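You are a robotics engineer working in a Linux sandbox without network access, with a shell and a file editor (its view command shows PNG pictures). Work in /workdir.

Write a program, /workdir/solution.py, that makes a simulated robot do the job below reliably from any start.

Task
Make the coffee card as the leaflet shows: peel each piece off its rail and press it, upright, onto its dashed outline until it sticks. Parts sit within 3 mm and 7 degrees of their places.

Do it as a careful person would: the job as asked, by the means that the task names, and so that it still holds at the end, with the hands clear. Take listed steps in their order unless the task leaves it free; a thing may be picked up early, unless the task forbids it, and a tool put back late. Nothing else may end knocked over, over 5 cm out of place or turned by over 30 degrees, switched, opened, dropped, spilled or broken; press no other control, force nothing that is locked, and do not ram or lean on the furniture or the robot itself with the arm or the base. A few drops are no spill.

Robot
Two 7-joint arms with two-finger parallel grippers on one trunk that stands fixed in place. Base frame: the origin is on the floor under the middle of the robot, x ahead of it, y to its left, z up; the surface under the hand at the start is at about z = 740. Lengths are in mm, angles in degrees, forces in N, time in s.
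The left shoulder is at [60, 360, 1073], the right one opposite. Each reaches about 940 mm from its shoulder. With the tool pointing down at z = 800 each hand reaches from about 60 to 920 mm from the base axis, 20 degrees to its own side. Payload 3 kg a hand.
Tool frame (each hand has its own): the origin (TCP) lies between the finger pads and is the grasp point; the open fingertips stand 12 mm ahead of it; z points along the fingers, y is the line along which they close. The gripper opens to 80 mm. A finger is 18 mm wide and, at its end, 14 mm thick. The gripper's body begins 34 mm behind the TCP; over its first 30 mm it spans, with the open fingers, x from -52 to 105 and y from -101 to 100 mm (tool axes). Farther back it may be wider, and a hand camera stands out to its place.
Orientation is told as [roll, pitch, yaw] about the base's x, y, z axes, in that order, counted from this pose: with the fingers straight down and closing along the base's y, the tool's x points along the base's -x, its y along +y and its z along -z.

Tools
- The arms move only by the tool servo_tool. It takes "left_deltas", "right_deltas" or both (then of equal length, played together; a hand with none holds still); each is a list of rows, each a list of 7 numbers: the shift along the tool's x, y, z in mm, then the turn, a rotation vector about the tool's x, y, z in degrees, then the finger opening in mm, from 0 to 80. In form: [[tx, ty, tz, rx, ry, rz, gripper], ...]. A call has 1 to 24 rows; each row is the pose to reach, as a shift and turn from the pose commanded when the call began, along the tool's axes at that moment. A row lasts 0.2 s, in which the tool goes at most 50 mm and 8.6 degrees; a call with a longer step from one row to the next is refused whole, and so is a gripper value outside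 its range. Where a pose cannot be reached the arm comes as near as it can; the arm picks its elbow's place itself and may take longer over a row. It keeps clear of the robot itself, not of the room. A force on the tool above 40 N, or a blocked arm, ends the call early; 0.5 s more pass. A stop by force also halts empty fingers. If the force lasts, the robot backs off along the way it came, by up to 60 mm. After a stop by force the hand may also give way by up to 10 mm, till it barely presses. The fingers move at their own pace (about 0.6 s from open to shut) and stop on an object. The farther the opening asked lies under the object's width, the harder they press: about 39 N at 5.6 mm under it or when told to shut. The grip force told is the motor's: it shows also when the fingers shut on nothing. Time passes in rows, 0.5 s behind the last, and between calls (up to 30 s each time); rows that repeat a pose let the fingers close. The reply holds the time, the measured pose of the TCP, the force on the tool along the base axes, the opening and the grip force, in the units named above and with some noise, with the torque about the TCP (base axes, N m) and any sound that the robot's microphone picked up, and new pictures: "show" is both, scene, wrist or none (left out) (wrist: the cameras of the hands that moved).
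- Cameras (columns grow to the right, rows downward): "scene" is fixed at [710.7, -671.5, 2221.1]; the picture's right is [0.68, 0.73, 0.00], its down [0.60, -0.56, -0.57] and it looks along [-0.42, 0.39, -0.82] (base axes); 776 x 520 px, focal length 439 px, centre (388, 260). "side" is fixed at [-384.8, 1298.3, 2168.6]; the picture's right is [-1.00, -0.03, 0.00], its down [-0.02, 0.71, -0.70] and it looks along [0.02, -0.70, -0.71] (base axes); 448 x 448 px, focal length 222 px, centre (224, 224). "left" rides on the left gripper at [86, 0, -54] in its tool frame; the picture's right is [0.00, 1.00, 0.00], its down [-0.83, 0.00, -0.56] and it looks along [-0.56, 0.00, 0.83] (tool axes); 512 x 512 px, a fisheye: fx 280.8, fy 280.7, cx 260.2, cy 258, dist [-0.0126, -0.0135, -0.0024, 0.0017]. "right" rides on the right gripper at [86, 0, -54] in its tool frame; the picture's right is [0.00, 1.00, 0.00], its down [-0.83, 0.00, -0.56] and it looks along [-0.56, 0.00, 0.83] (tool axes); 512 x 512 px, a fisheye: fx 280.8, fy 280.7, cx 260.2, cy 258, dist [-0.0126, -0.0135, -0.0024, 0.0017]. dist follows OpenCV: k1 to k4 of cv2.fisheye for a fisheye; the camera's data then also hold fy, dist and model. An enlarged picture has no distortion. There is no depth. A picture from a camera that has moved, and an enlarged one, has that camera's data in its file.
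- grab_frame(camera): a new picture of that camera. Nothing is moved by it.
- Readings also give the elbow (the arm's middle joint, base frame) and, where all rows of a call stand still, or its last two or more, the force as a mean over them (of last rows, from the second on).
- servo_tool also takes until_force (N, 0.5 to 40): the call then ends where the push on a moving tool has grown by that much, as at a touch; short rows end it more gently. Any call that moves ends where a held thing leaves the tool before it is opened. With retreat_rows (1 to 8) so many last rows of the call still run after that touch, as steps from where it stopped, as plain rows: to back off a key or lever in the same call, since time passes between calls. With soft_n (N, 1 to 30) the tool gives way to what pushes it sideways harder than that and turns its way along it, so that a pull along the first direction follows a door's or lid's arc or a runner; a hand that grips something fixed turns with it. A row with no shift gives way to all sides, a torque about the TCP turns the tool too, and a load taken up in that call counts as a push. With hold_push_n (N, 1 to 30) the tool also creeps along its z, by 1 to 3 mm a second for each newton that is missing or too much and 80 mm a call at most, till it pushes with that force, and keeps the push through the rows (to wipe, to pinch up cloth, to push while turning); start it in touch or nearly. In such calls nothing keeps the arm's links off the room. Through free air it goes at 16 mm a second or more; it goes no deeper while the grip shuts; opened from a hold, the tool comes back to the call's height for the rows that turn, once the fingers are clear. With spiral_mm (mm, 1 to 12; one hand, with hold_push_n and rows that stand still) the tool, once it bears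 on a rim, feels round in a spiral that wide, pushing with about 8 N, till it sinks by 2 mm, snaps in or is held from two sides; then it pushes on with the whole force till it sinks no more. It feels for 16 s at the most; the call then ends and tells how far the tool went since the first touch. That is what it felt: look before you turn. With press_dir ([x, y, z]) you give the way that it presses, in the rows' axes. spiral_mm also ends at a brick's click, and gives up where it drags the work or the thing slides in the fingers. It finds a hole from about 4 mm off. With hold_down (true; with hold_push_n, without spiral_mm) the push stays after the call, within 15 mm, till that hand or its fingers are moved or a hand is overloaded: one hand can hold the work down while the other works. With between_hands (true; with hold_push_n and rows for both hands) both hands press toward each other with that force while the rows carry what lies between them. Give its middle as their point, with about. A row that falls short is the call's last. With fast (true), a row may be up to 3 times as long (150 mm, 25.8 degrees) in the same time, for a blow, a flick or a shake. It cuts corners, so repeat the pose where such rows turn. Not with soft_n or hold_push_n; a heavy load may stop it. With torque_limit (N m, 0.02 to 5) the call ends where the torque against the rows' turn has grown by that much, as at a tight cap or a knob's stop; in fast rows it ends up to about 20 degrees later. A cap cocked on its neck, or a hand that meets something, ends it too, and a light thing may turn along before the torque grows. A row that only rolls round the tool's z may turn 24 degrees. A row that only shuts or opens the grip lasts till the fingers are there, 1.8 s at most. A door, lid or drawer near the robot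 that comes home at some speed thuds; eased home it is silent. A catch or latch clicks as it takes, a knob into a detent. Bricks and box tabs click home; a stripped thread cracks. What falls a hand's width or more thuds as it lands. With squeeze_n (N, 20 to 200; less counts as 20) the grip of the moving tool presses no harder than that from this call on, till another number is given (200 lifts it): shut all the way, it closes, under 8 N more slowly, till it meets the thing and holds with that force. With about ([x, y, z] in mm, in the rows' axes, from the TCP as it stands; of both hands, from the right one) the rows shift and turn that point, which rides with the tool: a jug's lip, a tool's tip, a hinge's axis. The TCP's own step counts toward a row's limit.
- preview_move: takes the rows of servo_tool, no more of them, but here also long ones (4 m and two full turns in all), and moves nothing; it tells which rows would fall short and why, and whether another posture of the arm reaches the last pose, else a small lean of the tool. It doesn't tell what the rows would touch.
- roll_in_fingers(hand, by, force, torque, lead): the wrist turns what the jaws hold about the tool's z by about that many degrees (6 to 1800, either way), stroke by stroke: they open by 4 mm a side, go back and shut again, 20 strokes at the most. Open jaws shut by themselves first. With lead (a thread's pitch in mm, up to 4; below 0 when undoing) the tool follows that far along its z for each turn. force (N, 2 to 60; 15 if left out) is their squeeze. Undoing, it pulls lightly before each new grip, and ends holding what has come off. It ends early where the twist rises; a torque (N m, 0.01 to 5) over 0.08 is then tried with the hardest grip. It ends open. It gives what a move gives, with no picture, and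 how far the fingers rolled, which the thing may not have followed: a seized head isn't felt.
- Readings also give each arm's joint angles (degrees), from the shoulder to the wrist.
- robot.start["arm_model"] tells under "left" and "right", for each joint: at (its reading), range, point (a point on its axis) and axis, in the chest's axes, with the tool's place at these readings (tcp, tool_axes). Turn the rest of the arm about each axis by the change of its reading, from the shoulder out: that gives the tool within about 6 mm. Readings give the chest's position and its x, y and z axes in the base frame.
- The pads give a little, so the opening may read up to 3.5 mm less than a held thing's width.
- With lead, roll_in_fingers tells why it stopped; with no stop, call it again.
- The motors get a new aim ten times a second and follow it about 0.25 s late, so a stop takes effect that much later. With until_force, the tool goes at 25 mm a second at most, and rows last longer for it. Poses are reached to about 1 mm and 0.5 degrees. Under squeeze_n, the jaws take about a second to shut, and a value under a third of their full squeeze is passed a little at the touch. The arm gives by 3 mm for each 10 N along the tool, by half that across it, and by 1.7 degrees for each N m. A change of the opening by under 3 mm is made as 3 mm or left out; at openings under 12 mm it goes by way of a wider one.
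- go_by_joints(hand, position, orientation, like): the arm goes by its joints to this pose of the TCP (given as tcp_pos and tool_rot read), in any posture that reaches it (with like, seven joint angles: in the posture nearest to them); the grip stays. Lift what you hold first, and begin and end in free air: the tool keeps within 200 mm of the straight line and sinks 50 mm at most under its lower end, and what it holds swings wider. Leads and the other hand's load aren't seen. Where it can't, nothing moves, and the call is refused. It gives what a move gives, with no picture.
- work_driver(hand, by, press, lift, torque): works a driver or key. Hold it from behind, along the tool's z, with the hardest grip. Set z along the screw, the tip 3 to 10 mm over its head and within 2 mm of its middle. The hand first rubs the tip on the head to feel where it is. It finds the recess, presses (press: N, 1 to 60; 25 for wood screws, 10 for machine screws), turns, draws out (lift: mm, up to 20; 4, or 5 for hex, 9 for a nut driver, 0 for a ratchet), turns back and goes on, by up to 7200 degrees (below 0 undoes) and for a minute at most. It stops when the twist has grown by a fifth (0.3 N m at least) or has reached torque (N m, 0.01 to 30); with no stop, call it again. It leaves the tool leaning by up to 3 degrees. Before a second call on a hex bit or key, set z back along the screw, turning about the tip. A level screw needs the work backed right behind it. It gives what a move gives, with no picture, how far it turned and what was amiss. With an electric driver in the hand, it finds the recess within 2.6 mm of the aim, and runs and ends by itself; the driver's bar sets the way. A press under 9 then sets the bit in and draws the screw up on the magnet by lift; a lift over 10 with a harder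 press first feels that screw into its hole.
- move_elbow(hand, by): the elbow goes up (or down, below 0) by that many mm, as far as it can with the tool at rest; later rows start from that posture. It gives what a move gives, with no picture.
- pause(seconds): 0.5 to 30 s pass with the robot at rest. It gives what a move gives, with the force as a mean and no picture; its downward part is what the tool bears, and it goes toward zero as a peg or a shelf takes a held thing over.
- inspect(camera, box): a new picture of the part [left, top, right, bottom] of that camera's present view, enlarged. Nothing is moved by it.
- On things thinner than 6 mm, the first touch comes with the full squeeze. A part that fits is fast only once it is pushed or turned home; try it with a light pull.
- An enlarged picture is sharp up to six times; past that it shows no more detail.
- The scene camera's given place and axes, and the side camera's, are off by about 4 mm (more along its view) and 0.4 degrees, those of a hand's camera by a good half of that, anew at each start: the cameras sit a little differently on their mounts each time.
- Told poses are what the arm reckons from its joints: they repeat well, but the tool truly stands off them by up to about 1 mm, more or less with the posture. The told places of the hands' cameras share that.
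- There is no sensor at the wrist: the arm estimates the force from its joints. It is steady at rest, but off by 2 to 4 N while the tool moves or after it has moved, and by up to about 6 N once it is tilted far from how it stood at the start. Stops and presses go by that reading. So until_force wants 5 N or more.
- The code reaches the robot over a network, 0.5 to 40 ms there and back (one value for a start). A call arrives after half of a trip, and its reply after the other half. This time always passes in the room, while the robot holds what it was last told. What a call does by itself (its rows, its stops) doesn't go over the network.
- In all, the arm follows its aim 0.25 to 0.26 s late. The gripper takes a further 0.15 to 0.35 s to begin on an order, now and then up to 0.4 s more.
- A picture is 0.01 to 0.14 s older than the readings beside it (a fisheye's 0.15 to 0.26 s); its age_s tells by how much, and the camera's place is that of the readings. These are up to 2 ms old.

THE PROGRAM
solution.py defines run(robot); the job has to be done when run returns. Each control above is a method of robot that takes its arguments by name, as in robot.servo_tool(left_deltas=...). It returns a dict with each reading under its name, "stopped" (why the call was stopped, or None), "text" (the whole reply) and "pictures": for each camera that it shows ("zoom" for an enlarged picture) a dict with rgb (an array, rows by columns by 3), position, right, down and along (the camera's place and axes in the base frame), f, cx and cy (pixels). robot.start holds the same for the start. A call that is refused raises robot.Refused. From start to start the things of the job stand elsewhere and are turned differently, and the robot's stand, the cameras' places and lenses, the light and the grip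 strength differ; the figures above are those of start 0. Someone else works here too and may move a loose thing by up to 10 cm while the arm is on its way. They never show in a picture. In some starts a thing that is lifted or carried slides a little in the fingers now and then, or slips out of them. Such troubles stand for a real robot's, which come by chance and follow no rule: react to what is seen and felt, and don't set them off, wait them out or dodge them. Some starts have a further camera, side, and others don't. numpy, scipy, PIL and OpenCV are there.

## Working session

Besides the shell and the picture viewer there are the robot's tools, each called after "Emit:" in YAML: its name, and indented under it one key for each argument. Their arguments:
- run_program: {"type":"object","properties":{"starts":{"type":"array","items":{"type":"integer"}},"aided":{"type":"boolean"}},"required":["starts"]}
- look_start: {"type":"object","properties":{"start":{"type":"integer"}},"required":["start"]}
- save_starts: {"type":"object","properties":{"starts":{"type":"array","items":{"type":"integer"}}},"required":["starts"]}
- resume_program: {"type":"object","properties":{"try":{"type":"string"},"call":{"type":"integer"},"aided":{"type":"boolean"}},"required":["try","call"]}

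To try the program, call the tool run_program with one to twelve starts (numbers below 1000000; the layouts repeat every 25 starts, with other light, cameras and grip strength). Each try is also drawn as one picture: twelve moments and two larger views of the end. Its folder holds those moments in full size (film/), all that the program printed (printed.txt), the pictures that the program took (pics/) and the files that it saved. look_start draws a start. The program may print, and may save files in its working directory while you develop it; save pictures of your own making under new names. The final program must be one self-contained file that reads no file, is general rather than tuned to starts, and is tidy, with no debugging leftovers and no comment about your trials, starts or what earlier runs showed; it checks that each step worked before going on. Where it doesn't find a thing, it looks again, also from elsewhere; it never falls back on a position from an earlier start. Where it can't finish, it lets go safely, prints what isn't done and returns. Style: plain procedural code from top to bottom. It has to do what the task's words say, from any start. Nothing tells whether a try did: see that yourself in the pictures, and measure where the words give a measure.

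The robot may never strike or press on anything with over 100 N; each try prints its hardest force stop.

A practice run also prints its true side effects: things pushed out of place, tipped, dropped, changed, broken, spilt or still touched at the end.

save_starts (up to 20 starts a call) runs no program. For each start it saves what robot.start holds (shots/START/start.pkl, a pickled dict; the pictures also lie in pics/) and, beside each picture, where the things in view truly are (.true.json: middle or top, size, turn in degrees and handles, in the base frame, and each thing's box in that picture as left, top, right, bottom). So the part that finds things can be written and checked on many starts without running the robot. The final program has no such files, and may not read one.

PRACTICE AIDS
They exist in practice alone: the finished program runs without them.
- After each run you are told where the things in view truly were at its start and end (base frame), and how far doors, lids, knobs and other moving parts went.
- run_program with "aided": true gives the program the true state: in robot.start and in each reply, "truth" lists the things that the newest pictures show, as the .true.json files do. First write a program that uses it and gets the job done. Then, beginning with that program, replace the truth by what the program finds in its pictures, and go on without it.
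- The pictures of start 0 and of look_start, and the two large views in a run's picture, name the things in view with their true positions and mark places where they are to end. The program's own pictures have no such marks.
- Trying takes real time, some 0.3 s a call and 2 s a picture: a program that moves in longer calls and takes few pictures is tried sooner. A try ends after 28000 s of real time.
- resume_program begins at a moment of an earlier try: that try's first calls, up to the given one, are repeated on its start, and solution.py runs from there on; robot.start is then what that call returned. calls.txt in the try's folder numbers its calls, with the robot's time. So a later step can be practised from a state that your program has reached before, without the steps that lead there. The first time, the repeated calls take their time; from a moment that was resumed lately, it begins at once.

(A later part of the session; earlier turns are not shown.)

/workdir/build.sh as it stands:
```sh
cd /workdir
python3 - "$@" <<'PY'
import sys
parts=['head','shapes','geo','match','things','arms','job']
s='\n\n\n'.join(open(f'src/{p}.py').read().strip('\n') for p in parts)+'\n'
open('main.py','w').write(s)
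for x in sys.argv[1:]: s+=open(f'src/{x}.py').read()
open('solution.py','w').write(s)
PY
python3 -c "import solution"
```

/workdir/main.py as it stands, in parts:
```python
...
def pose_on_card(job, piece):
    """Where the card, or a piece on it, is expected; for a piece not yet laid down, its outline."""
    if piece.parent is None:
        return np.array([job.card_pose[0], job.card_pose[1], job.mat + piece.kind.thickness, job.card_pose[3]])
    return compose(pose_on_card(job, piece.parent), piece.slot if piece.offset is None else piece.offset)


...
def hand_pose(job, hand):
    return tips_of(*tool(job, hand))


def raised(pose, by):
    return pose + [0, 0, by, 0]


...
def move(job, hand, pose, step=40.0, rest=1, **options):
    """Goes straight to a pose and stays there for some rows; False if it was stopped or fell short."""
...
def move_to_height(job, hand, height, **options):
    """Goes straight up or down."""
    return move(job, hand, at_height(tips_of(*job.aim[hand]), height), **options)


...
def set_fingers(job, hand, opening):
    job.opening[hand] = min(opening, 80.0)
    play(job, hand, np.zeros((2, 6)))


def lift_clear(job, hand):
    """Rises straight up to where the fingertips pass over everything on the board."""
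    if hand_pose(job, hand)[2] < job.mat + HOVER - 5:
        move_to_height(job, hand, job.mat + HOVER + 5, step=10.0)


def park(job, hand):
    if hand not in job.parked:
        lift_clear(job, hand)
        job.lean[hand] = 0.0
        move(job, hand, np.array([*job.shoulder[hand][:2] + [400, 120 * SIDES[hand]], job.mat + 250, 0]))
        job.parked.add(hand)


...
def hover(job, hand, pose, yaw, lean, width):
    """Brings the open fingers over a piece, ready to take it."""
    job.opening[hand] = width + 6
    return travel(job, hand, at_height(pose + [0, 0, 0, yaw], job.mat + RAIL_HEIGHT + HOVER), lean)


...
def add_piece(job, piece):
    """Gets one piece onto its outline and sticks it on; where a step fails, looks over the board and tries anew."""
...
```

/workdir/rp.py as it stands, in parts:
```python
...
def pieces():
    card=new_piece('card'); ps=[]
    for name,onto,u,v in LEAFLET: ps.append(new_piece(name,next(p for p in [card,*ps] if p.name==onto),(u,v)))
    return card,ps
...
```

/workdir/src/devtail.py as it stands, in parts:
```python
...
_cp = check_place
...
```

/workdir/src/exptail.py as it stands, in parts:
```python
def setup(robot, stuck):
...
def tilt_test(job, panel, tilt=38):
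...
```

```bash
cd /workdir && cat src/head.py src/arms.py src/job.py
```

```text
"""Makes the coffee card: peels every piece off its rail and presses it onto its dashed outline."""
from types import SimpleNamespace

import cv2
import numpy as np
from scipy.ndimage import map_coordinates
from scipy.optimize import minimize
from scipy.spatial.transform import Rotation

# ---------------------------------------------------------------- the arms
# A hand's pose is the point between its fingertips and its yaw; lean tips it away from its camera.

def tool_axes(angles):
    return Rotation.from_euler("xyz", angles, degrees=True).as_matrix() @ POINTING_DOWN


def tool(job, hand):
    return np.array(job.reading[hand + "_tcp_pos"], float), tool_axes(job.reading[hand + "_tool_rot"])


def tips_of(position, axes):
    return np.r_[position + TIP * axes[:, 2], np.degrees(np.arctan2(-axes[0, 1], axes[1, 1]))]


def hand_pose(job, hand):
    return tips_of(*tool(job, hand))


def raised(pose, by):
    return pose + [0, 0, by, 0]


def at_height(pose, height):
    return raised(pose, height - pose[2])


def sag(lean, width=TIP_WIDTH):
    """How far the middle of a leaning fingertip stays above a support of that width."""
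    return width / 2 * np.sin(np.radians(lean))


def play(job, hand, rows, **options):
    """Runs rows of six numbers; False if the call was stopped."""
    rows = [[*map(float, row), float(job.opening[hand])] for row in rows]
    job.reading = job.robot.servo_tool(**{hand + "_deltas": rows}, **options)
    return not job.reading["stopped"]


def move(job, hand, pose, step=40.0, rest=1, **options):
    """Goes straight to a pose and stays there for some rows; False if it was stopped or fell short."""
    position, axes = job.aim[hand]
    goal = tool_axes([0, -job.lean[hand], pose[3]])
    way = pose[:3] - TIP * goal[:, 2] - position
    turn = Rotation.from_matrix(axes.T @ goal).as_rotvec(degrees=True)
    count = min(int(max(np.linalg.norm(way) / step, np.linalg.norm(turn) / 8)) + 1, 24 - rest)
    rows = [np.r_[axes.T @ way, turn] * min(k / count, 1) for k in range(1, count + rest + 1)]
    through = play(job, hand, rows, **options)

    # Rows count from the pose last commanded: keep track of it, and let the readings draw out what drifts.
    gone = tool(job, hand)[0] - position
    part = 1.0 if through else np.clip(gone @ way / (way @ way + 1e-9), 0, 1)
    miss = gone - part * way
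    if np.linalg.norm(miss[:2]) > 5 + abs(miss[2]) / 3:
        job.aim[hand] = tool(job, hand)
        return False
    job.aim[hand] = (position + part * way + 0.25 * miss * (np.linalg.norm(miss) < 2.5),
                     axes @ Rotation.from_rotvec(part * turn, degrees=True).as_matrix())
    return through


def move_to_height(job, hand, height, **options):
    """Goes straight up or down."""
    return move(job, hand, at_height(tips_of(*job.aim[hand]), height), **options)


def touch_down(job, hand, height):
    """Goes down gently to that height or until something is touched; True if it touched."""
    return not move_to_height(job, hand, height, step=1.2, rest=0, until_force=5.5)


def set_fingers(job, hand, opening):
    job.opening[hand] = min(opening, 80.0)
    play(job, hand, np.zeros((2, 6)))


def lift_clear(job, hand):
    """Rises straight up to where the fingertips pass over everything on the board."""
    if hand_pose(job, hand)[2] < job.mat + HOVER - 5:
        move_to_height(job, hand, job.mat + HOVER + 5, step=10.0)


def park(job, hand):
    if hand not in job.parked:
        lift_clear(job, hand)
        job.lean[hand] = 0.0
        move(job, hand, np.array([*job.shoulder[hand][:2] + [400, 120 * SIDES[hand]], job.mat + 250, 0]))
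        job.parked.add(hand)


def travel(job, hand, pose, lean, step=40.0):
    """Takes a hand to a pose above the board, with the other hand out of the way."""
    for other in SIDES.keys() - {hand}:
        park(job, other)
    job.parked.discard(hand)
    lift_clear(job, hand)
    job.lean[hand], job.mat = lean, job.mat_felt[hand]
    for _ in range(3):
        if move(job, hand, pose, step, rest=3) and np.linalg.norm((hand_pose(job, hand) - pose)[:3]) < 2:
            return True
        job.aim[hand] = tool(job, hand)
        if job.reading["stopped"]:
            break
    return False


def ways_to_hold(job, poses, across):
    """The ways for one hand to have a piece at all these poses, as (cost, hand, yaw to the piece, lean)."""
    for hand, side in SIDES.items():
        for rank, axis in enumerate(across):
            for yaw in (0, 180) if axis == "v" else (90, -90):
                twist = max(abs(wrapped(pose[3] + yaw + 45 * side)) for pose in poses)
                for lean in (0, 5, 10, 15):
                    back = WRIST * np.sin(np.radians(lean))
                    spare = REACH - max(
                        np.linalg.norm(pose[:2] - turned([back, 0], pose[3] + yaw) - job.shoulder[hand][:2])
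                        for pose in poses)
                    cost = lean + 4 * rank + max(twist - 60, 0) / 3 + max(12 - spare, 0) - spare / 100
                    if spare > 0:
                        yield cost, hand, yaw, lean


# ---------------------------------------------------------------- the hand cameras

def pad_model(eye):
    parts = []
    for outline in (PAD, PAD * [1, -1, 1]):
        for start, end in zip(outline[:-1], outline[1:]):
            along = np.diff(seen_at(eye, np.array([start, end]), 0.0), axis=0)[0]
            count = int(2 * np.linalg.norm(along))
            parts.append(np.c_[np.linspace(start, end, count, endpoint=False),
                               np.tile([*turned(along, 90), 1, 0], (count, 1))])
    return np.vstack(parts)


def calibrate(job, hand):
    """Works out where the hand's camera truly sits, from where it sees the pads of the open fingers."""
    picture = job.robot.grab_frame(camera=hand)["pictures"][hand]
    position, axes = tool(job, hand)
    mount = dict(picture, position=axes.T @ (picture["position"] - position),
                 **{axis: axes.T @ picture[axis] for axis in CAMERA_AXES})
    level = dict(mount, **{key: POINTING_DOWN @ mount[key] for key in ("position", *CAMERA_AXES)})
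    score, pads = match([level], lambda pose, eye: pad_model(eye), np.zeros(4), 10, 0, 10)[0]
    job.mount[hand], job.mount_error[hand] = mount, POINTING_DOWN @ pads[:3]
    return score > GOOD_FIT


def take_picture(job, hand, points=None):
    """A picture from the hand's camera, enlarged around the points if there are any."""
    position, axes = tool(job, hand)
    error = axes @ job.mount_error[hand]
    if points is None:
        picture = job.robot.grab_frame(camera=hand)["pictures"][hand]
    else:
        mount = job.mount[hand]
        pixels = project(dict(mount, position=position + axes @ mount["position"] - error,
                              **{axis: axes @ mount[axis] for axis in CAMERA_AXES}), points)
        size = min(mount["rgb"].shape[:2])
        low, high = pixels.min(0).clip(0, size), pixels.max(0).clip(0, size)
        half = max((high - low).max() / 2, size / 12)
        middle = ((low + high) / 2).clip(half, size - half)
        box = [int(edge) for edge in (*middle - half, *middle + half)]
        picture = job.robot.inspect(camera=hand, box=box)["pictures"]["zoom"]
    tips, gap = hand_pose(job, hand), job.reading[hand + "_finger_gap"] / 2 + 2
    blind = [(tips, (-13, gap), (1e4, 1e4)), (tips, (-13, -1e4), (1e4, -gap)), (tips, (100, -1e4), (1e4, 1e4))]
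    return dict(picture, position=picture["position"] - error, blind=blind)


def corners(pose, half):
    return on_face(pose, rectangle(*half))
# ---------------------------------------------------------------- the job

def overlook(job, hand):
    """Brings the hand's camera high over the board, trying from several places. False if the board isn't seen."""
    for elsewhere in ([0, 0], [0, 200], [0, -200], [-100, 0]):
        middle = job.board[:2] + elsewhere
        for _ in range(2):
            travel(job, hand, np.array([min(middle[0], 750) - 20, middle[1], job.mat + 310, 0]), 0.0)
            board, whole = find_board(take_picture(job, hand), job.mat)
            if board is None:
                break
            if whole and np.linalg.norm(board[:2] - middle) < 70:
                job.board = board
                return True
            middle = board[:2]
    return False


def survey(job, hand):
    """Looks over the whole board for the card and for every piece that isn't stuck on yet. False without the card."""
    if not overlook(job, hand):
        return False
    pictures = [take_picture(job, hand, corners(compose(job.board, np.r_[BOARD * [u, v], 0, 0]), BOARD / [5.6, 3.6]))
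                for u in (0, -1 / 3, 1 / 3) for v in (-1 / 4, 1 / 4)]
    for reach, swing, least in ((40, 3, SURE_FIT), (110, 15, GOOD_FIT)):
        score, card = fit(pictures, job.card, raised(job.board, 1), reach, swing, depth=6, count=2)[0]
        if score > least:
            job.card_pose = brought_to(pictures[0], card, job.mat + 1)
            names = {piece.name for piece in job.pieces if not piece.stuck}
            job.loose = {name: find_loose(job, pictures, name) for name in names}
            return True
    return False


def find_loose(job, pictures, name):
    """The poses of the loose pieces of one kind: upright as on their rails or, failing that, turned any way."""
    same = [piece for piece in job.pieces if piece.name == name]
    taken = [pose_on_card(job, piece) for piece in same if piece.stuck]
    piece, poses = same[-1], []
    guess = raised(job.board, RAIL_HEIGHT + piece.kind.thickness)
    for swing, depth, least in ((3, 2.5, SURE_FIT), (20, 8, SURE_FIT), (piece.kind.swing, 8, GOOD_FIT)):
        if len(taken + poses) < len(same):
            for pose in find(pictures, piece, guess, BOARD / 2, swing, depth, len(same) + 6, least):
                pose = brought_to(pictures[0], pose, guess[2])
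                if all(np.linalg.norm((pose - other)[:2]) > 12 for other in taken + poses):
                    poses.append(pose)
    return poses[:len(same) - len(taken)]


def choose(job, piece):
    """Which loose piece to take for this outline, one astray on the card first, and by which hand, yaw and lean."""
    place = pose_on_card(job, piece)
    ways = [(not over_card(job, pose), cost, index, hand, yaw, lean)
            for index, pose in enumerate(job.loose.get(piece.name, ()))
            for cost, hand, yaw, lean in ways_to_hold(job, [pose, place], piece.kind.across)]
    return min(ways)[2:] if ways else None


def holding(job, hand, width):
    return abs(job.reading[hand + "_finger_gap"] - width + 0.5) < 2.5 and job.reading[hand + "_grip_force"] > 5


def hover(job, hand, pose, yaw, lean, width):
    """Brings the open fingers over a piece, ready to take it."""
    job.opening[hand] = width + 6
    return travel(job, hand, at_height(pose + [0, 0, 0, yaw], job.mat + RAIL_HEIGHT + HOVER), lean)


def pick_up(job, piece, pose, hand, yaw, width):
    """Pinches the piece by its edges and peels it off. Gives its pose relative to the hand, or None."""
    thickness, grasp, lean = piece.kind.thickness, np.array([0, 0, 0, yaw]), job.lean[hand]
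    picture = take_picture(job, hand, corners(pose, piece.kind.half + 15))
    fits = find([picture], piece, at_height(pose, job.mat + 5 + thickness), 14, 8, depth=6)
    if not fits:
        return None
    on_rail = fits[0][2] - thickness - job.mat > RAIL_HEIGHT / 2 and not over_card(job, fits[0])
    pose = brought_to(picture, fits[0], job.mat + (RAIL_HEIGHT if on_rail else 3) + thickness)

    # The fingertips feel for what the piece lies on; where they straddle its rail, they find the mat.
    move(job, hand, raised(compose(pose, grasp), 10), step=12.0, rest=0)
    move_to_height(job, hand, pose[2] + 2 + sag(lean), step=5.0, rest=0, until_force=8)
    if not touch_down(job, hand, job.mat - 6):
        return None
    touch = hand_pose(job, hand)[2]
    if on_rail and touch - sag(lean) > job.mat + RAIL_HEIGHT / 2:
        bottom = touch - sag(lean, RAIL_WIDTH)
    else:
        bottom = touch - sag(lean) + RAIL_HEIGHT * on_rail
    if on_rail and abs(bottom - RAIL_HEIGHT - job.mat) < 1.8:
        job.mat = job.mat_felt[hand] = bottom - RAIL_HEIGHT
    pose = brought_to(picture, fits[0], bottom + thickness)

    move(job, hand, at_height(compose(pose, grasp), max(bottom - 0.5, touch + 0.2)), step=4.0, rest=0)
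    set_fingers(job, hand, width + 2)
    set_fingers(job, hand, width - 2)
    held = relative(hand_pose(job, hand), pose)
    if not holding(job, hand, width):
        return None
    move_to_height(job, hand, bottom + 4, step=1.5, rest=0)
    move_to_height(job, hand, job.mat + RAIL_HEIGHT + HOVER, step=8.0, rest=0)
    return held if holding(job, hand, width) else None


def picture_of_outline(job, hand, piece, pose):
    """A picture of the piece at that pose and of the parent around its outline."""
    limit = piece.parent.kind.half + 8
    around = (piece.slot[:2] + np.array(rectangle(*piece.kind.half + 45))).clip(-limit, limit)
    return take_picture(job, hand, np.vstack([on_face(pose_on_card(job, piece.parent), around),
                                              corners(pose, piece.kind.half + 6)]))


def find_parent(job, picture, piece, leave_out=None):
    """Finds what the piece goes on, and with it where the card lies now. False if it isn't seen."""
    guess = pose_on_card(job, piece.parent)
    parent = track(picture, piece.parent, guess, 3, GOOD_FIT, leave_out)
    if parent is not None:
        job.card_pose = compose(parent, relative(guess, job.card_pose))
    return parent is not None


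def find_held(job, picture, piece, hand, held):
    """The piece's pose relative to the hand, as it may have slid. Marks what the piece hides in the picture."""
    tips = hand_pose(job, hand)
    pose = track(picture, piece, compose(tips, held), 12, FAIR_FIT)
    held = held if pose is None else relative(tips, pose)
    picture["blind"].append((raised(compose(tips, held), -1.5), -piece.kind.half - 3, piece.kind.half + 3))
    return held


def under_fingers(piece):
    """What the fingertips come down over when the piece is laid down: its parent and any close neighbours."""
    footprint = np.where([axis == piece.kind.across[0] for axis in "uv"], piece.kind.half + TIP_WIDTH, TIP_WIDTH / 2)
    return [piece.parent] + [other for other in piece.parent.children if other.stuck
                             and (np.abs(other.slot - piece.slot)[:2] < footprint + other.kind.half).all()]


def release_pose(job, piece, held, hand):
    """Where the hand has the piece right over its outline, with neither it nor the fingertips quite touching."""
    pose = compose(pose_on_card(job, piece), inverse(held))
    floor = max(pose_on_card(job, other)[2] for other in under_fingers(piece))
    return at_height(pose, max(pose[2], floor + sag(job.lean[hand])) + 0.6)


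def line_up(job, piece, held, hand, width):
    """Carries the piece low to its outline and looks at both; for a card that has moved it looks from higher up.

    Gives the piece's pose relative to the hand, or None if it slipped out or was put back for want of the outline.
    """
    origin = hand_pose(job, hand)
    for height in (HOVER, HOVER + 15, 5 * HOVER, HOVER):
        above = raised(release_pose(job, piece, held, hand), height)
        if piece.parent is job.card:
            # A panel hides much of the card; from over the card's middle, both of its long edges show.
            above[:2] += job.card_pose[:2] - pose_on_card(job, piece)[:2]
        travel(job, hand, above, job.lean[hand], step=25.0)
        if not holding(job, hand, width):
            return None
        if height < 2 * HOVER:
            picture = picture_of_outline(job, hand, piece, compose(hand_pose(job, hand), held))
            held = find_held(job, picture, piece, hand, held)
            if find_parent(job, picture, piece):
                return held
        else:
            picture = take_picture(job, hand)
            find_held(job, picture, piece, hand, held)
            score, card = fit([picture], job.card, pose_on_card(job, job.card), 120, 15, count=5)[0]
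            job.card_pose = card if score > GOOD_FIT else job.card_pose
    travel(job, hand, origin, job.lean[hand], step=25.0)
    touch_down(job, hand, job.mat + RAIL_HEIGHT / 2)
    return None


def lay_down(job, piece, held, hand, width):
    """Lowers the piece, makes sure that it hasn't slid in the fingers, and sets it on its outline."""
    move(job, hand, raised(release_pose(job, piece, held, hand), 14), step=8.0, rest=0)
    for _ in range(3):
        move(job, hand, raised(release_pose(job, piece, held, hand), 3.5), step=4.0, rest=2)
        if not holding(job, hand, width):
            return False
        picture = take_picture(job, hand, corners(compose(hand_pose(job, hand), held), piece.kind.half + 12))
        now = find_held(job, picture, piece, hand, held)
        if close_to(now, held, 1.2, 3):
            break
        held = now
    move(job, hand, release_pose(job, piece, held, hand), step=1.2, rest=0, until_force=5.5)
    return True


def transfer(job, piece, pose, hand, yaw, width):
    """Takes the piece from where it lies to its outline. The fingers end open and clear, whatever happens."""
    held = pick_up(job, piece, pose, hand, yaw, width)
    if held is not None:
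        held = line_up(job, piece, held, hand, width)
    laid = held is not None and lay_down(job, piece, held, hand, width)
    set_fingers(job, hand, width + 6)
    move_to_height(job, hand, job.mat + RAIL_HEIGHT + HOVER, step=8.0, rest=2)
    return laid


def check_place(job, piece, hand):
    """Measures how the piece lies on its parent, from a second place if need be. False if either isn't seen."""
    piece.offset = None
    for _ in range(2):
        picture = picture_of_outline(job, hand, piece, pose_on_card(job, piece))
        if find_parent(job, picture, piece, leave_out=piece):
            for pose in find([picture], piece, pose_on_card(job, piece), 10, 15):
                piece.offset = relative(pose_on_card(job, piece.parent), pose)
                return True
        job.opening[hand] = 80.0
        move(job, hand, compose(hand_pose(job, hand), np.array([0, 0, 15, 0])), step=10.0, rest=3)
    return False


def push(job, hand, spot):
    """Presses on one spot until the force is felt, and rises again. False if it isn't."""
    move(job, hand, raised(spot, 10), step=20.0, rest=0)
    move(job, hand, raised(spot, 3), step=4.0, rest=2)
    idle, force = job.reading[hand + "_ft_force"][2], 0.0
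    if touch_down(job, hand, spot[2] - 7) and hand_pose(job, hand)[2] > spot[2] - 1.8:
        # A yielding arm slides outward under load; aiming a little inward keeps the fingertips on the spot.
        inward = job.shoulder[hand][:2] - spot[:2]
        direction = np.array([*0.275 * inward / np.linalg.norm(inward), -1, 0])
        surface = tips_of(*job.aim[hand])
        for depth in (16, 19, 22):
            if force < PRESS_FORCE:
                move(job, hand, surface + depth * direction, step=2.0, rest=10)
                force = job.reading[hand + "_ft_force"][2] - idle
        move(job, hand, surface, step=2.5, rest=0)
    move_to_height(job, hand, spot[2] + 10, step=5.0, rest=0)
    return force >= PRESS_FORCE


def press(job, piece, hand, yaw):
    """Presses the piece on with the shut fingertips, a long one at three spots. True if all were pressed."""
    pose, pressed = pose_on_card(job, piece), True
    set_fingers(job, hand, 0.0)
    for u in (0, -45, 45) if piece.kind.half[0] > 60 else (0,):
        spot = compose(pose, np.array([u, 0, 0, 0]))
        lean = job.lean[hand] = min((way for way in ways_to_hold(job, [spot], "uv") if way[1:3] == (hand, yaw)),
                                    default=[15])[-1]
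        fingertips = compose(compose(spot, np.array([0, 0, sag(lean), yaw])), np.array([4 * (lean > 0), 0, 0, 0]))
        pressed &= push(job, hand, fingertips) or push(job, hand, fingertips)
    job.opening[hand] = min(2 * piece.kind.half.max() + 10, 80.0)
    move(job, hand, compose(pose, np.array([0, 0, HOVER, yaw])), step=20.0, rest=3)
    return pressed


def add_piece(job, piece):
    """Gets one piece onto its outline and sticks it on; where a step fails, looks over the board and tries anew."""
    hand, lies_off = "left", False
    for attempt in range(8):
        way, seen = choose(job, piece), False
        if way:
            index, hand, yaw, lean = way
            pose = job.loose[piece.name].pop(index)
            width = 2 * piece.kind.half[1 if yaw % 180 == 0 else 0]
            there = not lies_off and close_to(pose, pose_on_card(job, piece), 6, 10)
            seen = (hover(job, hand, pose, yaw, lean, width)
                    and (there or transfer(job, piece, pose, hand, yaw, width)) and check_place(job, piece, hand))
        lies_off = seen and not close_to(piece.offset, piece.slot, min(1.9 + 0.3 * attempt, 2.7), 4 + 0.3 * attempt)
        if lies_off:
            job.loose[piece.name].append(pose_on_card(job, piece))
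        elif seen and press(job, piece, hand, yaw) and check_place(job, piece, hand):
            piece.stuck = True
            return True
        else:
            survey(job, hand)
        piece.offset = None
    return False


def run(robot):
    start = robot.start
    card = new_piece("card")
    pieces = []
    for name, onto, u, v in LEAFLET:
        pieces.append(new_piece(name, next(piece for piece in [card, *pieces] if piece.name == onto), (u, v)))
    shoulder = {hand: np.array(start["chest position"])
                + np.array(start["arm_model"][hand]["point"][0]) @ np.array(start["chest axes"]) for hand in SIDES}
    between_hands = (np.array(start["left_tcp_pos"]) + start["right_tcp_pos"]) / 2
    job = SimpleNamespace(robot=robot, reading=start, shoulder=shoulder, card=card, pieces=pieces, card_pose=None,
                          loose={}, mat=TABLE_TOP + BOARD_HEIGHT, board=between_hands + [150, 0, 0], parked=set(),
                          opening=dict.fromkeys(SIDES, 80.0), lean=dict.fromkeys(SIDES, 0.0), mount={}, mount_error={})
    job.aim = {hand: tool(job, hand) for hand in SIDES}
    job.mat_felt = dict.fromkeys(SIDES, job.mat)
    try:
        for hand in SIDES:
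            if not calibrate(job, hand):
                park(job, hand)
                calibrate(job, hand)
        if survey(job, "left") or survey(job, "right"):
            for piece in pieces:
                if not add_piece(job, piece):
                    break
    except robot.Refused as refusal:
        print("The robot refused a move:", refusal)
    for hand in SIDES:
        park(job, hand)
    for piece in pieces:
        if not piece.stuck:
            print(f"Not done: the {piece.name} isn't stuck on the {piece.parent.name}.")
        elif not close_to(piece.offset, piece.slot, 3, 7):
            print(f"Not done: the {piece.name} sticks off its outline.")
```

Emit:
resume_program:
  try: "031_start6"
  call: 202

```text
start 6: the program ran to its end; ended at 381 s after 34 calls; force stops 0; side effects: none; picture: runs/033_start6/film.png
truly, at the start (base frame, mm): tan ribbed panel middle [680.0, 285.0, 760.0], turned -90.0 degrees; white lower panel middle [585.0, 285.0, 760.0], turned -90.0 degrees; red cup cutout middle [595.0, -165.0, 761.0], turned -90.0 degrees; steam cutout middle [680.0, -166.0, 761.0], turned -90.0 degrees; teal cup cutout middle [595.0, -220.0, 761.0], turned -90.0 degrees; steam cutout middle [680.0, -221.0, 761.0], turned -90.0 degrees; yellow cup cutout middle [595.0, -110.0, 761.0], turned -90.0 degrees; steam cutout middle [680.0, -111.0, 761.0], turned -90.0 degrees; oval coffee label middle [770.0, 330.0, 761.0], turned -90.0 degrees; pink greeting banner middle [770.0, 240.0, 761.0], turned -90.0 degrees; green project board middle [680.0, 60.0, 749.0], turned -90.0 degrees; large brown card middle [680.0, 60.0, 751.0], turned -90.0 degrees
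truly, at the end (base frame, mm): tan ribbed panel middle [679.0, 285.0, 760.0], turned -90.0 degrees; white lower panel middle [647.0, 60.0, 754.0], turned -90.0 degrees; red cup cutout middle [653.0, 125.0, 758.0], turned -90.0 degrees; steam cutout middle [679.0, -166.0, 761.0], turned -90.0 degrees; small heart cutout middle [759.0, -165.0, 761.0], turned -90.0 degrees; teal cup cutout middle [653.0, 32.0, 756.0], turned -90.0 degrees; steam cutout middle [679.0, -221.0, 761.0], turned -90.0 degrees; small heart cutout middle [759.0, -220.0, 761.0], turned -90.0 degrees; yellow cup cutout middle [653.0, -6.0, 756.0], turned -90.0 degrees; steam cutout middle [679.0, -111.0, 761.0], turned -90.0 degrees; small heart cutout middle [647.0, 137.0, 753.0], turned 126.0 degrees; oval coffee label middle [653.0, 84.0, 757.0], turned -89.0 degrees; pink greeting banner middle [769.0, 240.0, 761.0], turned -90.0 degrees; large brown card middle [679.0, 60.0, 751.0], turned -90.0 degrees; green project board middle [679.0, 60.0, 749.0], turned -90.0 degrees; coffee card leaflet middle [961.0, 103.0, 873.0], turned -91.0 degrees
tilt pics 10 ye:1.2(0.7>0.7) te:1.2(0.8>0.8) re:1.0(0.8>0.7) he:1.4(0.9>0.3) ov:4.8(0.9>0.8)
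```

```bash
cd /workdir && cat src/shapes.py src/devtail.py; ls runs | tail -20
```

```text
# ---------------------------------------------------------------- the pieces, in mm, anticlockwise

def ellipse(u, v, a, b):
    return [(u + a * np.cos(t), v + b * np.sin(t)) for t in np.linspace(0, 2 * np.pi, 49)]


def rectangle(a, b):
    return [(-a, -b), (a, -b), (a, b), (-a, b), (-a, -b)]


def mirrored(half):
    return half + [(-u, v) for u, v in half[::-1]]


CUP = [(-13, -14), (10.4, -14), (12, -13.6), (13.1, -12.4), (13.5, -10.6), (13.1, -8.2), (13.6, -6), (15.3, -3.3),
       (16.2, 1.1), (16, 4), (15.1, 6.3), (14.1, 7.5), (11.5, 9.4), (9.7, 12), (6.8, 13.2), (1.9, 13.9), (-3.8, 14),
       (-9, 13.5), (-13, 12.3), (-14.2, 10.5), (-11.9, -2.7), (-12.2, -5.5), (-13.6, -7.4), (-15.6, -8.9),
       (-16.2, -11.3), (-15.2, -13.2), (-13, -14)]
HANDLE = [(6.6, -5.7), (8.5, -5.9), (10.5, -5.2), (12.3, -3.2), (13.5, -0.8), (13.9, 1.8), (13.2, 4.7), (11.9, 6.1),
          (10.4, 6.5), (8.6, 6)]
SAUCER = [(-13.8, -9.3), (-14.8, -11), (-13.8, -12.5), (11.1, -12.5), (12.1, -11), (11.1, -9.3), (-13.8, -9.3)]
CUP_PRINT = [(line, inset, 1, 1) for line, inset in (
    (ellipse(-1.75, 10.5, 11.05, 2.25), 0), ([(-12.7, 10.3), (-9.3, -9.3)], 0), ([(5.8, -9.3), (9.2, 10.3)], 0),
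    (SAUCER, 0), (HANDLE, -1.1), (HANDLE, 1.1))]
STEAM = [(-2.5, -14.8), (2.5, -14.9), (3.9, -14.3), (5.7, -12.7), (7.2, -10.7), (7.8, -8.6), (7.6, -6.6), (6.1, -3.2),
         (5.6, -0.8), (5.8, 1.4), (6.9, 4.2), (6.9, 5.8), (6.3, 6.9), (3.4, 9.6), (2.6, 10.9), (1.6, 13.6), (0, 14.8),
         (-1.6, 14.8), (-3.3, 13.6), (-6, 8.3), (-7.3, 5), (-7.7, 1.1), (-7, -1.5), (-4.9, -5.6), (-4.4, -7),
         (-4.2, -9.2), (-4.7, -12.2), (-4.1, -13.8), (-2.5, -14.8)]
STEAM_PRINT = [(line, inset, 1, 1) for inset in (-0.87, 0.87) for line in (
    [(-0.8, 12), (-3.5, 7), (-4.7, 4), (-5, 1.5), (-4.2, -1), (-1.5, -5), (-0.4, -7.3), (-0.3, -9), (-1.8, -12)],
    [(4.2, 5), (2.4, 3.3), (1.3, 1), (1.2, -0.8), (2, -2.8), (4.2, -5.8), (4.9, -8), (4.4, -10), (2.2, -12)])]
HEART = mirrored([(0, -6.1), (0.5, -5.9), (1.6, -4.2), (5, -1), (6.2, 0.6), (6.7, 2.4), (6.4, 3.8), (5.5, 5), (4, 6),
                  (2.5, 6.1), (1.1, 5.6), (0, 4.7)])
BANNER = mirrored([(0, -8), (30, -8), (26, 0), (30, 8), (0, 8)])


def kind(outline, thickness, tint=None, plain=(), across="", marks=(), ink=1, symmetric=False):
    """tint: log of red and blue over green, found at the plain spots; across: axes to grip along."""
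    outline = np.array(outline, float)
    return SimpleNamespace(outline=outline, half=np.abs(outline).max(0), thickness=thickness, tint=tint,
                           plain=np.array(plain, float), across=across, marks=marks, ink=ink,
                           swing=90 if symmetric else 180)


def cup_kind(tint):
    return kind(CUP, 3, tint, [(-8, -6), (4, -6), (-9, 6), (6, 6), (-2, 6.5)], "v", CUP_PRINT)


def panel_kind(tint):
    return kind(rectangle(84, 28), 2, tint, [(u, v) for u in range(-80, 81, 10) for v in (-25, 24)], "v")


KINDS = {
    "card": kind(rectangle(89, 63.5), 1, ink=-1),
    "white panel": panel_kind((0.05, -0.06)),
    "tan panel": panel_kind((0.17, -0.27)),
    "yellow cup": cup_kind((0.27, -1.06)),
    "teal cup": cup_kind((-0.79, -0.12)),
    "red cup": cup_kind((1.07, -0.12)),
    "banner": kind(BANNER, 3, (0.43, 0.03), [(u, v) for u in (-20, 0, 20) for v in (-5.5, 5.5)], "v", symmetric=True),
    "oval": kind(ellipse(0, 0, 25, 13), 3, (0.4, -0.3), ellipse(0, 0, 21, 10), "v", symmetric=True),
    "steam": kind(STEAM, 3, (0.07, -0.11), [(0, 7), (1, 9), (-1.5, 3), (-1.5, -1), (2, -7)], "u", STEAM_PRINT),
    "heart": kind(HEART, 3, (0.1, -0.07), [(0, 0), (-3, 2.5), (3, 2.5)], "vu"),
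}

# The leaflet's order: each piece, what it goes on, and the middle of its dashed outline there.
LEAFLET = [
    ("white panel", "card", 0, -30.5), ("tan panel", "card", 0, 30.5),
    ("yellow cup", "white panel", 64.7, 5.5), ("teal cup", "white panel", 27.8, 5.5),
    ("red cup", "white panel", -65.1, 5.5),
    ("banner", "tan panel", -19.7, 11.5), ("oval", "white panel", -18.4, 5.5),
    ("steam", "tan panel", -66.6, -8.6), ("steam", "tan panel", 26.6, -8.6), ("steam", "tan panel", 63.6, -8.6),
    ("heart", "red cup", -1.8, -0.5), ("heart", "teal cup", -1.8, -0.5), ("heart", "yellow cup", -1.8, -0.5),
]
DASH_INSET = 0.8
TABLE_TOP = 740.0
BOARD = np.array([640.0, 280.0])
BOARD_HEIGHT = 11.0
RAIL_HEIGHT = 8.0
RAIL_WIDTH = 7.0

# The robot. PAD is the outline of an open finger's pad as its camera sees it: ahead, sideways and above the TCP.
PAD = np.array([(7.6, 47.9, 5.6), (-9.6, 47.9, 5.6), (-9.7, 49.2, 5.6), (-7.1, 50.3, -11.4), (-6.4, 39.9, -11.9),
                (-2.5, 40.3, -12.9), (0.6, 41.5, -12.9), (2.5, 40.3, -12.9), (5.9, 40.5, -12.9), (9.4, 40.6, -10.4),
                (9.7, 40.6, -6.9), (7.1, 41, -2.9), (9.9, 40.6, -2.4), (7.2, 39.5, 5.6), (7.6, 47.9, 5.6)])
SIDES = {"left": 1, "right": -1}
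POINTING_DOWN = np.diag([-1.0, 1.0, -1.0])
CAMERA_AXES = ("right", "down", "along")
TIP = 12.4
TIP_WIDTH = 17.0
REACH = 803.0
WRIST = 170.0

HOVER = 25.0
PRESS_FORCE = 12.0
FAIR_FIT, GOOD_FIT, SURE_FIT = 0.28, 0.45, 0.68


# ======================= development only
import time as _time
_log = []
_J = [None]
def L(*a):
    t = _J[0].reading.get('clock', 0) if _J[0] else 0
    _log.append('%6.1f ' % t + ' '.join(str(np.round(x, 2).tolist()) if isinstance(x, (np.ndarray, float, np.floating)) else str(x) for x in a))
    open('log.txt', 'a').write(_log[-1] + '\n')
_npic = [0]; _goal = [None]
_match = match
_last = [None]
def match(pictures, model_at, guess, reach, swing, depth, count=1):
    t = _time.process_time(); r = _match(pictures, model_at, guess, reach, swing, depth, count)
    _last[0] = ([round(float(f[0]), 2) for f in r], r[0][1], 'dz', r[0][1][2] - guess[2], 'guess', guess, 't %.1f' % (_time.process_time() - t))
    return r
_fit = fit
def fit(pictures, piece, *a, **k):
    r = _fit(pictures, piece, *a, **k)
    L('    fit', piece.name, 'pic', _npic[0], *_last[0])
    return r
_ll = looks_like
def looks_like(pictures, piece, pose):
    r = _ll(pictures, piece, pose)
    if not r and len(pictures) == 1: L('    colour rejected', piece.name)
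    return r
_fh = find_held
def find_held(job, picture, piece, hand, held):
    r = _fh(job, picture, piece, hand, held)
    L('    held', piece.name, 'pic', _npic[0], 'shift', r - held, 'now', r)
    if not close_to(r, held, 2.5, 5): _ev('SLID(%.1f,%.1f,%.0f)' % tuple(relative(held, r)[[0, 1, 3]]))
    if r is held: _ev('HELD?')
    return r
_take = take_picture
def take_picture(job, hand, points=None):
    p = _take(job, hand, points); _npic[0] += 1
    import pickle
    pickle.dump({k: v for k, v in p.items() if k != 'rgb'}, open('p%03d.pkl' % _npic[0], 'wb'))
    return p
_play = play
def play(job, hand, rows, **o):
    _J[0] = job
    ok = _play(job, hand, rows, **o); r = job.reading
    L('        ', hand[0], len(rows), np.round(hand_pose(job, hand), 1), 'err', np.round(hand_pose(job, hand) - _goal[0], 1) if _goal[0] is not None else '', 'F', r[hand + '_ft_force'], 'gap', r[hand + '_finger_gap'], r[hand + '_grip_force'], (r['stopped'] or '').replace('the force on the tool changed by as much as was asked', 'TOUCH').split('; the commanded')[0][:160], ('SOUND ' + str(r['sound'])) if r.get('sound') else '')
    return ok
_move = move
def move(job, hand, pose, step=40.0, rest=1, **o):
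    _goal[0] = pose; return _move(job, hand, pose, step, rest, **o)
_sum = []
def _wrap(name, show):
    f = globals()[name]
    def g(*a, **k):
        _J[0] = a[0]; L(' ', name, '...'); r = f(*a, **k); L(' ', name, '=>', *show(a, r)); return r
    globals()[name] = g
def _ev(s):
    _sum.append(s); open('sum.txt', 'w').write(' '.join(_sum) + '\n'); return s
_wrap('calibrate', lambda a, r: (r, _last[0][0], a[0].mount_error[a[1]]))
_wrap('survey', lambda a, r: (r, _ev('S' if r else 'S!'), a[0].board, {k: len(v) for k, v in a[0].loose.items()}))
_wrap('choose', lambda a, r: (_ev('\n' + a[1].name + ' ' + (('%s/%d/%d' % (r[1][0], r[2], r[3])) if r else 'NONE')),))
_wrap('pick_up', lambda a, r: (r, 'mat', a[0].mat, _ev('PICKFAIL') if r is None else ''))
_wrap('line_up', lambda a, r: (r, _ev('LINEFAIL') if r is None else ''))
_wrap('lay_down', lambda a, r: (r, _ev('LAYFAIL') if not r else ''))
_wrap('check_place', lambda a, r: (r, _ev('UNSEEN' if not r else '%.1f,%.1f,%.1f' % tuple((a[1].offset - a[1].slot)[[0, 1, 3]]))))
_wrap('press', lambda a, r: (r, _ev('P' if r else 'PRESSFAIL')))
_st = {}
_rp = release_pose
def release_pose(job, piece, held, hand):
    r = _rp(job, piece, held, hand); _st['goal'] = r; _st['slot'] = pose_on_card(job, piece); return r
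_ld = lay_down
def lay_down(job, piece, held, hand, width):
    r = _ld(job, piece, held, hand, width); _st['tips'] = hand_pose(job, hand) if r else None; return r
_cp = check_place
def check_place(job, piece, hand):
    r = _cp(job, piece, hand)
    if r and _st.get('tips') is not None:
        g, t = _st['goal'], _st.pop('tips'); s1, s2, p = _st['slot'], compose(pose_on_card(job, piece.parent), piece.slot), pose_on_card(job, piece)
        T = lambda d: np.round(turned(d[:2], -g[3]) * [-1, 1], 2)
        L('  ERR', piece.name.replace(' ', '_'), hand, round(g[3]), job.lean[hand], 'arm', *T(t - g), 'held', *T(p - compose(t, relative(g, s1))), 'parent', *T(s1 - s2), 'total', *T(p - s2), 'turn', wrapped(p[3] - s2[3]), 'dz', t[2] - g[2])
    return r
_run = run
def run(robot):
    t = _time.time()
    try:
        _run(robot)
        if 'after' in globals(): after(_J[0])
    finally:
        L('END real', _time.time() - t)
        print(' '.join(x.strip() for x in _sum if 'FAIL' in x or 'UNSEEN' in x or 'NONE' in x or x[0] in 'SH'))
021_start5
021_start7
022_start2
023_start2
024_start2
025_start2
026_start2
027_start2
028_start10
028_start6
028_start8
028_start9
029_start11
029_start13
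029_start6
029_start8
030_start6
031_start6
032_start6
033_start6
```

```bash
cd /workdir && cat > src/exp1.py <<'EOF'


def run(robot):
    job = setup(robot, (0, 2, 3, 4, 6))
    tilt_test(job, job.pieces[0], 45)
EOF
sh build.sh devtail exptail exp1; sed -n 160,204p runs/031_start6/calls.txt | cut -c1-150; grep -n "press" runs/031_start6/log.txt
```

```text
160 260.8 s inspect
161 262.5 s servo_tool
162 263.6 s servo_tool
163 265.4 s servo_tool
164 265.4 s inspect
165 267.6 s servo_tool
166 268.4 s servo_tool
167 269.7 s servo_tool
168 271.3 s servo_tool
169 275.6 s servo_tool
170 277.6 s servo_tool
171 278.7 s servo_tool
172 280.1 s servo_tool
173 280.1 s inspect
174 284.3 s servo_tool
175 288.2 s servo_tool
176 288.2 s inspect
177 289.3 s servo_tool
178 290.2 s servo_tool
179 293.9 s servo_tool
180 294.8 s servo_tool
181 296.3 s servo_tool
182 297.7 s servo_tool
183 298.9 s servo_tool
184 300.0 s servo_tool
185 303.3 s servo_tool
186 303.4 s inspect
187 304.8 s servo_tool
188 306.3 s servo_tool
189 306.3 s inspect
190 307.9 s servo_tool
191 309.2 s servo_tool
192 310.9 s servo_tool
193 311.0 s inspect
194 312.7 s servo_tool
195 313.4 s servo_tool
196 314.7 s servo_tool
197 316.7 s servo_tool
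198 321.0 s servo_tool
199 322.9 s servo_tool
200 324.1 s servo_tool
201 325.4 s servo_tool
202 325.5 s inspect
203 328.9 s servo_tool
204 329.0 s inspect
63:  63.5   press ...
84: 103.7   press => True P
130: 133.3   press ...
139: 148.2   press => True P
184: 174.7   press ...
193: 189.7   press => True P
240: 223.7   press ...
249: 238.8   press => True P
294: 265.4   press ...
303: 280.1   press => True P
349: 310.9   press ...
358: 325.4   press => True P
403: 351.1   press ...
412: 365.4   press => True P
457: 389.5   press ...
466: 403.9   press => True P
```

Emit:
resume_program:
  try: "031_start6"
  call: 173

```text
start 6: the program ran to its end; ended at 335 s after 34 calls; force stops 0; side effects: none; picture: runs/034_start6/film.png
truly, at the start (base frame, mm): tan ribbed panel middle [680.0, 285.0, 760.0], turned -90.0 degrees; white lower panel middle [585.0, 285.0, 760.0], turned -90.0 degrees; red cup cutout middle [595.0, -165.0, 761.0], turned -90.0 degrees; steam cutout middle [680.0, -166.0, 761.0], turned -90.0 degrees; teal cup cutout middle [595.0, -220.0, 761.0], turned -90.0 degrees; steam cutout middle [680.0, -221.0, 761.0], turned -90.0 degrees; yellow cup cutout middle [595.0, -110.0, 761.0], turned -90.0 degrees; steam cutout middle [680.0, -111.0, 761.0], turned -90.0 degrees; oval coffee label middle [770.0, 330.0, 761.0], turned -90.0 degrees; pink greeting banner middle [770.0, 240.0, 761.0], turned -90.0 degrees; green project board middle [680.0, 60.0, 749.0], turned -90.0 degrees; large brown card middle [680.0, 60.0, 751.0], turned -90.0 degrees
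truly, at the end (base frame, mm): tan ribbed panel middle [679.0, 285.0, 760.0], turned -90.0 degrees; white lower panel middle [647.0, 60.0, 755.0], turned -90.0 degrees; red cup cutout middle [653.0, 125.0, 757.0], turned -90.0 degrees; steam cutout middle [679.0, -166.0, 761.0], turned -90.0 degrees; small heart cutout middle [759.0, -165.0, 761.0], turned -90.0 degrees; teal cup cutout middle [653.0, 32.0, 758.0], turned -90.0 degrees; steam cutout middle [679.0, -221.0, 761.0], turned -90.0 degrees; small heart cutout middle [759.0, -220.0, 761.0], turned -90.0 degrees; yellow cup cutout middle [653.0, -5.0, 758.0], turned -90.0 degrees; steam cutout middle [679.0, -111.0, 761.0], turned -90.0 degrees; small heart cutout middle [759.0, -110.0, 761.0], turned -90.0 degrees; oval coffee label middle [653.0, 84.0, 758.0], turned -89.0 degrees; pink greeting banner middle [769.0, 240.0, 761.0], turned -90.0 degrees; large brown card middle [678.0, 60.0, 753.0], turned -90.0 degrees; green project board middle [679.0, 60.0, 749.0], turned -90.0 degrees; coffee card leaflet middle [961.0, 103.0, 873.0], turned -91.0 degrees
tilt pics 10 ye:1.1(0.7>0.7) te:0.7(0.8>0.7) re:0.4(0.7>0.8) ov:3.1(0.9>0.3)
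```

```bash
cd /workdir && sed -n 290,303p runs/031_start6/log.txt | cut -c1-200; echo; sed -n 349,358p runs/031_start6/log.txt | cut -c1-200; echo; grep -n -A10 "press \.\.\." runs/032_start6/log.txt | cut -c1-200; cat start0/pics/000_scene.true.json 2>/dev/null | head -30; ls start0 start0/pics
```

```text
 265.4     fit white panel pic 31 [0.79, 0.42, 0.39] [647.14, 58.55, 754.2, -89.83] dz 0.0 guess [647.19, 58.39, 754.2, -89.87] t 0.5
 265.4     fit oval pic 31 [0.91] [652.82, 77.32, 757.2, -89.97] dz 0.0 guess [652.59, 76.97, 757.2, -89.83] t 0.2
 265.4   check_place => True -0.4,0.2,-0.1
 265.4   ERR oval left -90 0 arm 0.06 -0.08 held 0.46 0.25 parent -0.17 0.06 total 0.35 0.23 turn -0.14 dz -0.2
 265.4   press ...
 267.6          l 2 [652.6, 75.7, 784.2, -90.0] err [-0.2, -0.4, 0.0, -0.1] F [-0.4, 0.7, -1.5] gap 0.0 30.6  
 268.4          l 1 [652.5, 77.3, 767.1, -90.0] err [-0.3, 0.0, -0.1, -0.0] F [-1.2, 0.5, -0.6] gap 0.0 30.4  
 269.7          l 4 [652.6, 77.4, 760.4, -90.0] err [-0.2, 0.1, 0.2, -0.0] F [-1.9, 0.2, -1.5] gap 0.0 30.1  
 271.3          l 9 [652.5, 77.4, 757.0, -90.0] err [-0.3, 0.1, 6.8, -0.0] F [-1.1, -0.7, -0.3] gap 0.0 30.8 stopped in row 5 (left hand): TOUCH 
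 275.6          l 19 [652.4, 77.4, 756.6, -90.0] err [3.7, -1.9, 15.6, -0.0] F [-3.8, 1.9, 28.4] gap 0.0 30.2  
 277.6          l 7 [652.5, 77.4, 757.0, -90.0] err [-0.2, 0.0, 0.0, -0.0] F [-1.2, -0.5, 0.2] gap 0.0 30.8  
 278.7          l 3 [652.2, 77.4, 767.1, -90.0] err [-0.5, 0.0, -0.1, -0.0] F [-0.8, -0.8, -3.1] gap 0.0 30.3  
 280.1          l 4 [653.0, 77.0, 781.9, -90.1] err [0.2, -0.3, -0.3, -0.1] F [-1.1, 0.4, -1.3] gap 59.6 0.0  
 280.1   press => True P

 310.9   press ...
 312.7          r 2 [653.7, 126.1, 783.7, 89.9] err [0.8, 0.5, 0.2, -0.1] F [-0.1, -1.9, 0.1] gap 0.0 30.0  
 313.4          r 1 [652.9, 125.1, 769.9, 89.5] err [0.1, -0.2, 0.4, -0.1] F [-0.9, -1.3, 1.6] gap 0.0 29.6  
 314.7          r 4 [652.8, 125.3, 762.3, 89.5] err [0.0, 0.0, -0.2, -0.1] F [-0.9, -0.4, 2.0] gap 0.0 29.4  
 316.7          r 9 [653.2, 125.4, 759.2, 89.5] err [0.4, 0.1, 6.7, -0.1] F [-1.1, -0.7, 2.0] gap 0.0 29.1 stopped in row 7 (right hand): TOUCH 
 321.0          r 19 [652.9, 125.4, 758.7, 89.4] err [3.5, 2.9, 15.5, -0.3] F [-2.3, -1.7, 24.8] gap 0.0 29.4  
 322.9          r 7 [652.9, 125.4, 759.2, 89.5] err [-0.0, 0.1, 0.0, -0.1] F [-0.5, -0.8, 2.2] gap 0.0 29.6  
 324.1          r 3 [652.8, 125.3, 769.3, 89.5] err [-0.1, -0.0, -0.2, -0.1] F [-1.1, -0.4, 1.5] gap 0.0 29.7  
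 325.4          r 4 [652.7, 125.3, 784.6, 89.5] err [-0.1, 0.0, 0.1, -0.1] F [-1.3, -1.4, 1.3] gap 23.1 0.0  
 325.4   press => True P

29: 294.3   press ...
30- 296.6          l 2 [653.1, 77.7, 784.1, -89.8] err [0.6, 0.3, 0.1, -0.1] F [-0.7, 0.3, -1.7] gap 0.0 28.3  
31- 297.5          l 1 [653.1, 76.7, 766.8, -89.8] err [0.3, -0.2, -0.2, 0.0] F [-0.3, 1.4, -1.2] gap 0.0 28.3  
32- 298.9          l 4 [653.0, 77.4, 760.2, -89.8] err [0.2, 0.5, 0.2, 0.0] F [-0.3, -1.0, -0.6] gap 0.0 28.3  
33- 300.5          l 9 [653.3, 77.7, 756.9, -89.7] err [0.5, 0.6, 6.9, 0.1] F [-0.6, 1.2, -0.4] gap 0.0 28.7 stopped in row 5 (left hand): TOUCH 
34- 304.8          l 19 [653.0, 77.8, 756.5, -89.7] err [4.3, -1.4, 15.6, 0.1] F [-1.1, 2.8, 28.0] gap 0.0 28.0  
35- 306.8          l 7 [652.9, 77.7, 756.9, -89.7] err [0.0, 0.5, 0.0, 0.1] F [-1.1, 1.2, 0.0] gap 0.0 28.2  
36- 307.9          l 3 [652.8, 77.7, 767.2, -89.8] err [-0.1, 0.4, 0.2, 0.0] F [-0.9, 0.7, -2.9] gap 0.0 28.1  
37- 309.2          l 4 [652.3, 76.7, 781.7, -89.8] err [-0.4, -0.2, -0.3, 0.0] F [-1.7, 0.9, -2.5] gap 60.1 0.1  
38- 309.2   press => True P
39- 309.2   check_place ...
start0:
pics

start0/pics:
000_left.json
000_left.png
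000_right.json
000_right.png
000_scene.json
000_scene.png
000_side.json
000_side.png
```

```bash
cd /workdir && cat >> src/exptail.py <<'EOF'


def dab(job, piece, profile, hand='left', inward_part=0.28, yaw=0):
    pose = pose_on_card(job, piece)
    hover(job, hand, pose, yaw, 0.0, 40); _cp(job, piece, hand); spot = pose_on_card(job, piece) + [0, 0, 0, yaw]
    set_fingers(job, hand, 0.0)
    move(job, hand, raised(spot, 10), step=20.0, rest=0)
    move(job, hand, raised(spot, 2), step=4.0, rest=3)
    idle = np.array(job.reading[hand + "_ft_force"]); out = []
    inward = job.shoulder[hand][:2] - spot[:2]
    direction = np.array([*inward_part * inward / np.linalg.norm(inward), -1, 0])
    surface = raised(spot, -0.2)
    move(job, hand, raised(surface, 0.5), step=1.0, rest=1)
    for depth, step, rest in profile:
        move(job, hand, surface + depth * direction if depth > 0 else raised(surface, -depth), step=step, rest=rest)
        out.append('%.1f:%.1f(z%.1f)' % (depth, job.reading[hand + "_ft_force"][2] - idle[2], hand_pose(job, hand)[2] - spot[2]))
    move_to_height(job, hand, spot[2] + 10, step=5.0, rest=0)
    job.opening[hand] = 50; lift_clear(job, hand)
    print(piece.name, piece.parent.name, ' '.join(out))
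EOF
cat > src/exp1.py <<'EOF'


def run(robot):
    global press
    job = setup(robot, ())
    add_piece(job, job.pieces[0])
    press = lambda *a: True
    for i in (2, 3, 4, 6, 10, 11, 12): add_piece(job, job.pieces[i])
    park(job, 'right'); print('state at', job.reading['clock'])
    for i, d in ((12, 1.5), (11, 2.5), (10, 4), (6, 6)):
        dab(job, job.pieces[i], [(d, 0.5, 10), (-0.5, 0.5, 0)])
    tilt_test(job, job.pieces[0], 45)
EOF
sh build.sh devtail exptail exp1
```

```text
(no output)
```

Emit:
resume_program:
  try: "029_start6"
  call: 2

```text
start 6: the program ran to its end; ended at 406 s after 261 calls; force stops 0; side effects: none; picture: runs/035_start6/film.png
truly, at the start (base frame, mm): tan ribbed panel middle [680.0, 285.0, 760.0], turned -90.0 degrees; white lower panel middle [585.0, 285.0, 760.0], turned -90.0 degrees; red cup cutout middle [595.0, -165.0, 761.0], turned -90.0 degrees; steam cutout middle [680.0, -166.0, 761.0], turned -90.0 degrees; teal cup cutout middle [595.0, -220.0, 761.0], turned -90.0 degrees; steam cutout middle [680.0, -221.0, 761.0], turned -90.0 degrees; yellow cup cutout middle [595.0, -110.0, 761.0], turned -90.0 degrees; steam cutout middle [680.0, -111.0, 761.0], turned -90.0 degrees; oval coffee label middle [770.0, 330.0, 761.0], turned -90.0 degrees; pink greeting banner middle [770.0, 240.0, 761.0], turned -90.0 degrees; green project board middle [680.0, 60.0, 749.0], turned -90.0 degrees; large brown card middle [680.0, 60.0, 751.0], turned -90.0 degrees
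truly, at the end (base frame, mm): tan ribbed panel middle [679.0, 285.0, 760.0], turned -90.0 degrees; white lower panel middle [648.0, 60.0, 754.0], turned -90.0 degrees; red cup cutout middle [653.0, 125.0, 758.0], turned -91.0 degrees; steam cutout middle [680.0, -166.0, 761.0], turned -90.0 degrees; small heart cutout middle [653.0, 20.0, 759.0], turned -85.0 degrees; teal cup cutout middle [654.0, 31.0, 756.0], turned -90.0 degrees; steam cutout middle [680.0, -221.0, 761.0], turned -90.0 degrees; small heart cutout middle [653.0, 33.0, 759.0], turned -89.0 degrees; yellow cup cutout middle [654.0, -5.0, 756.0], turned -90.0 degrees; steam cutout middle [680.0, -111.0, 761.0], turned -90.0 degrees; small heart cutout middle [668.0, 133.0, 753.0], turned 84.0 degrees; oval coffee label middle [653.0, 78.0, 757.0], turned -90.0 degrees; pink greeting banner middle [769.0, 240.0, 761.0], turned -90.0 degrees; large brown card middle [680.0, 60.0, 751.0], turned -90.0 degrees; green project board middle [680.0, 60.0, 749.0], turned -90.0 degrees; coffee card leaflet middle [961.0, 103.0, 873.0], turned -91.0 degrees
state at 310.4
heart yellow cup 1.5:3.4(z-0.6) -0.5:1.4(z-0.5)
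heart teal cup 2.5:4.7(z-0.5) -0.5:0.8(z-0.4)
heart red cup 4.0:7.7(z-0.7) -0.5:2.2(z0.5)
oval white panel 6.0:9.2(z-0.5) -0.5:-0.7(z0.5)
tilt pics 54 ye:0.5(0.7>0.6) he:0.6(0.8>0.4) te:0.5(0.7>0.5) he:0.5(0.7>0.7) re:0.6(0.6>0.6) he:2.8(0.9>0.3) ov:0.5(0.8>0.9)
```

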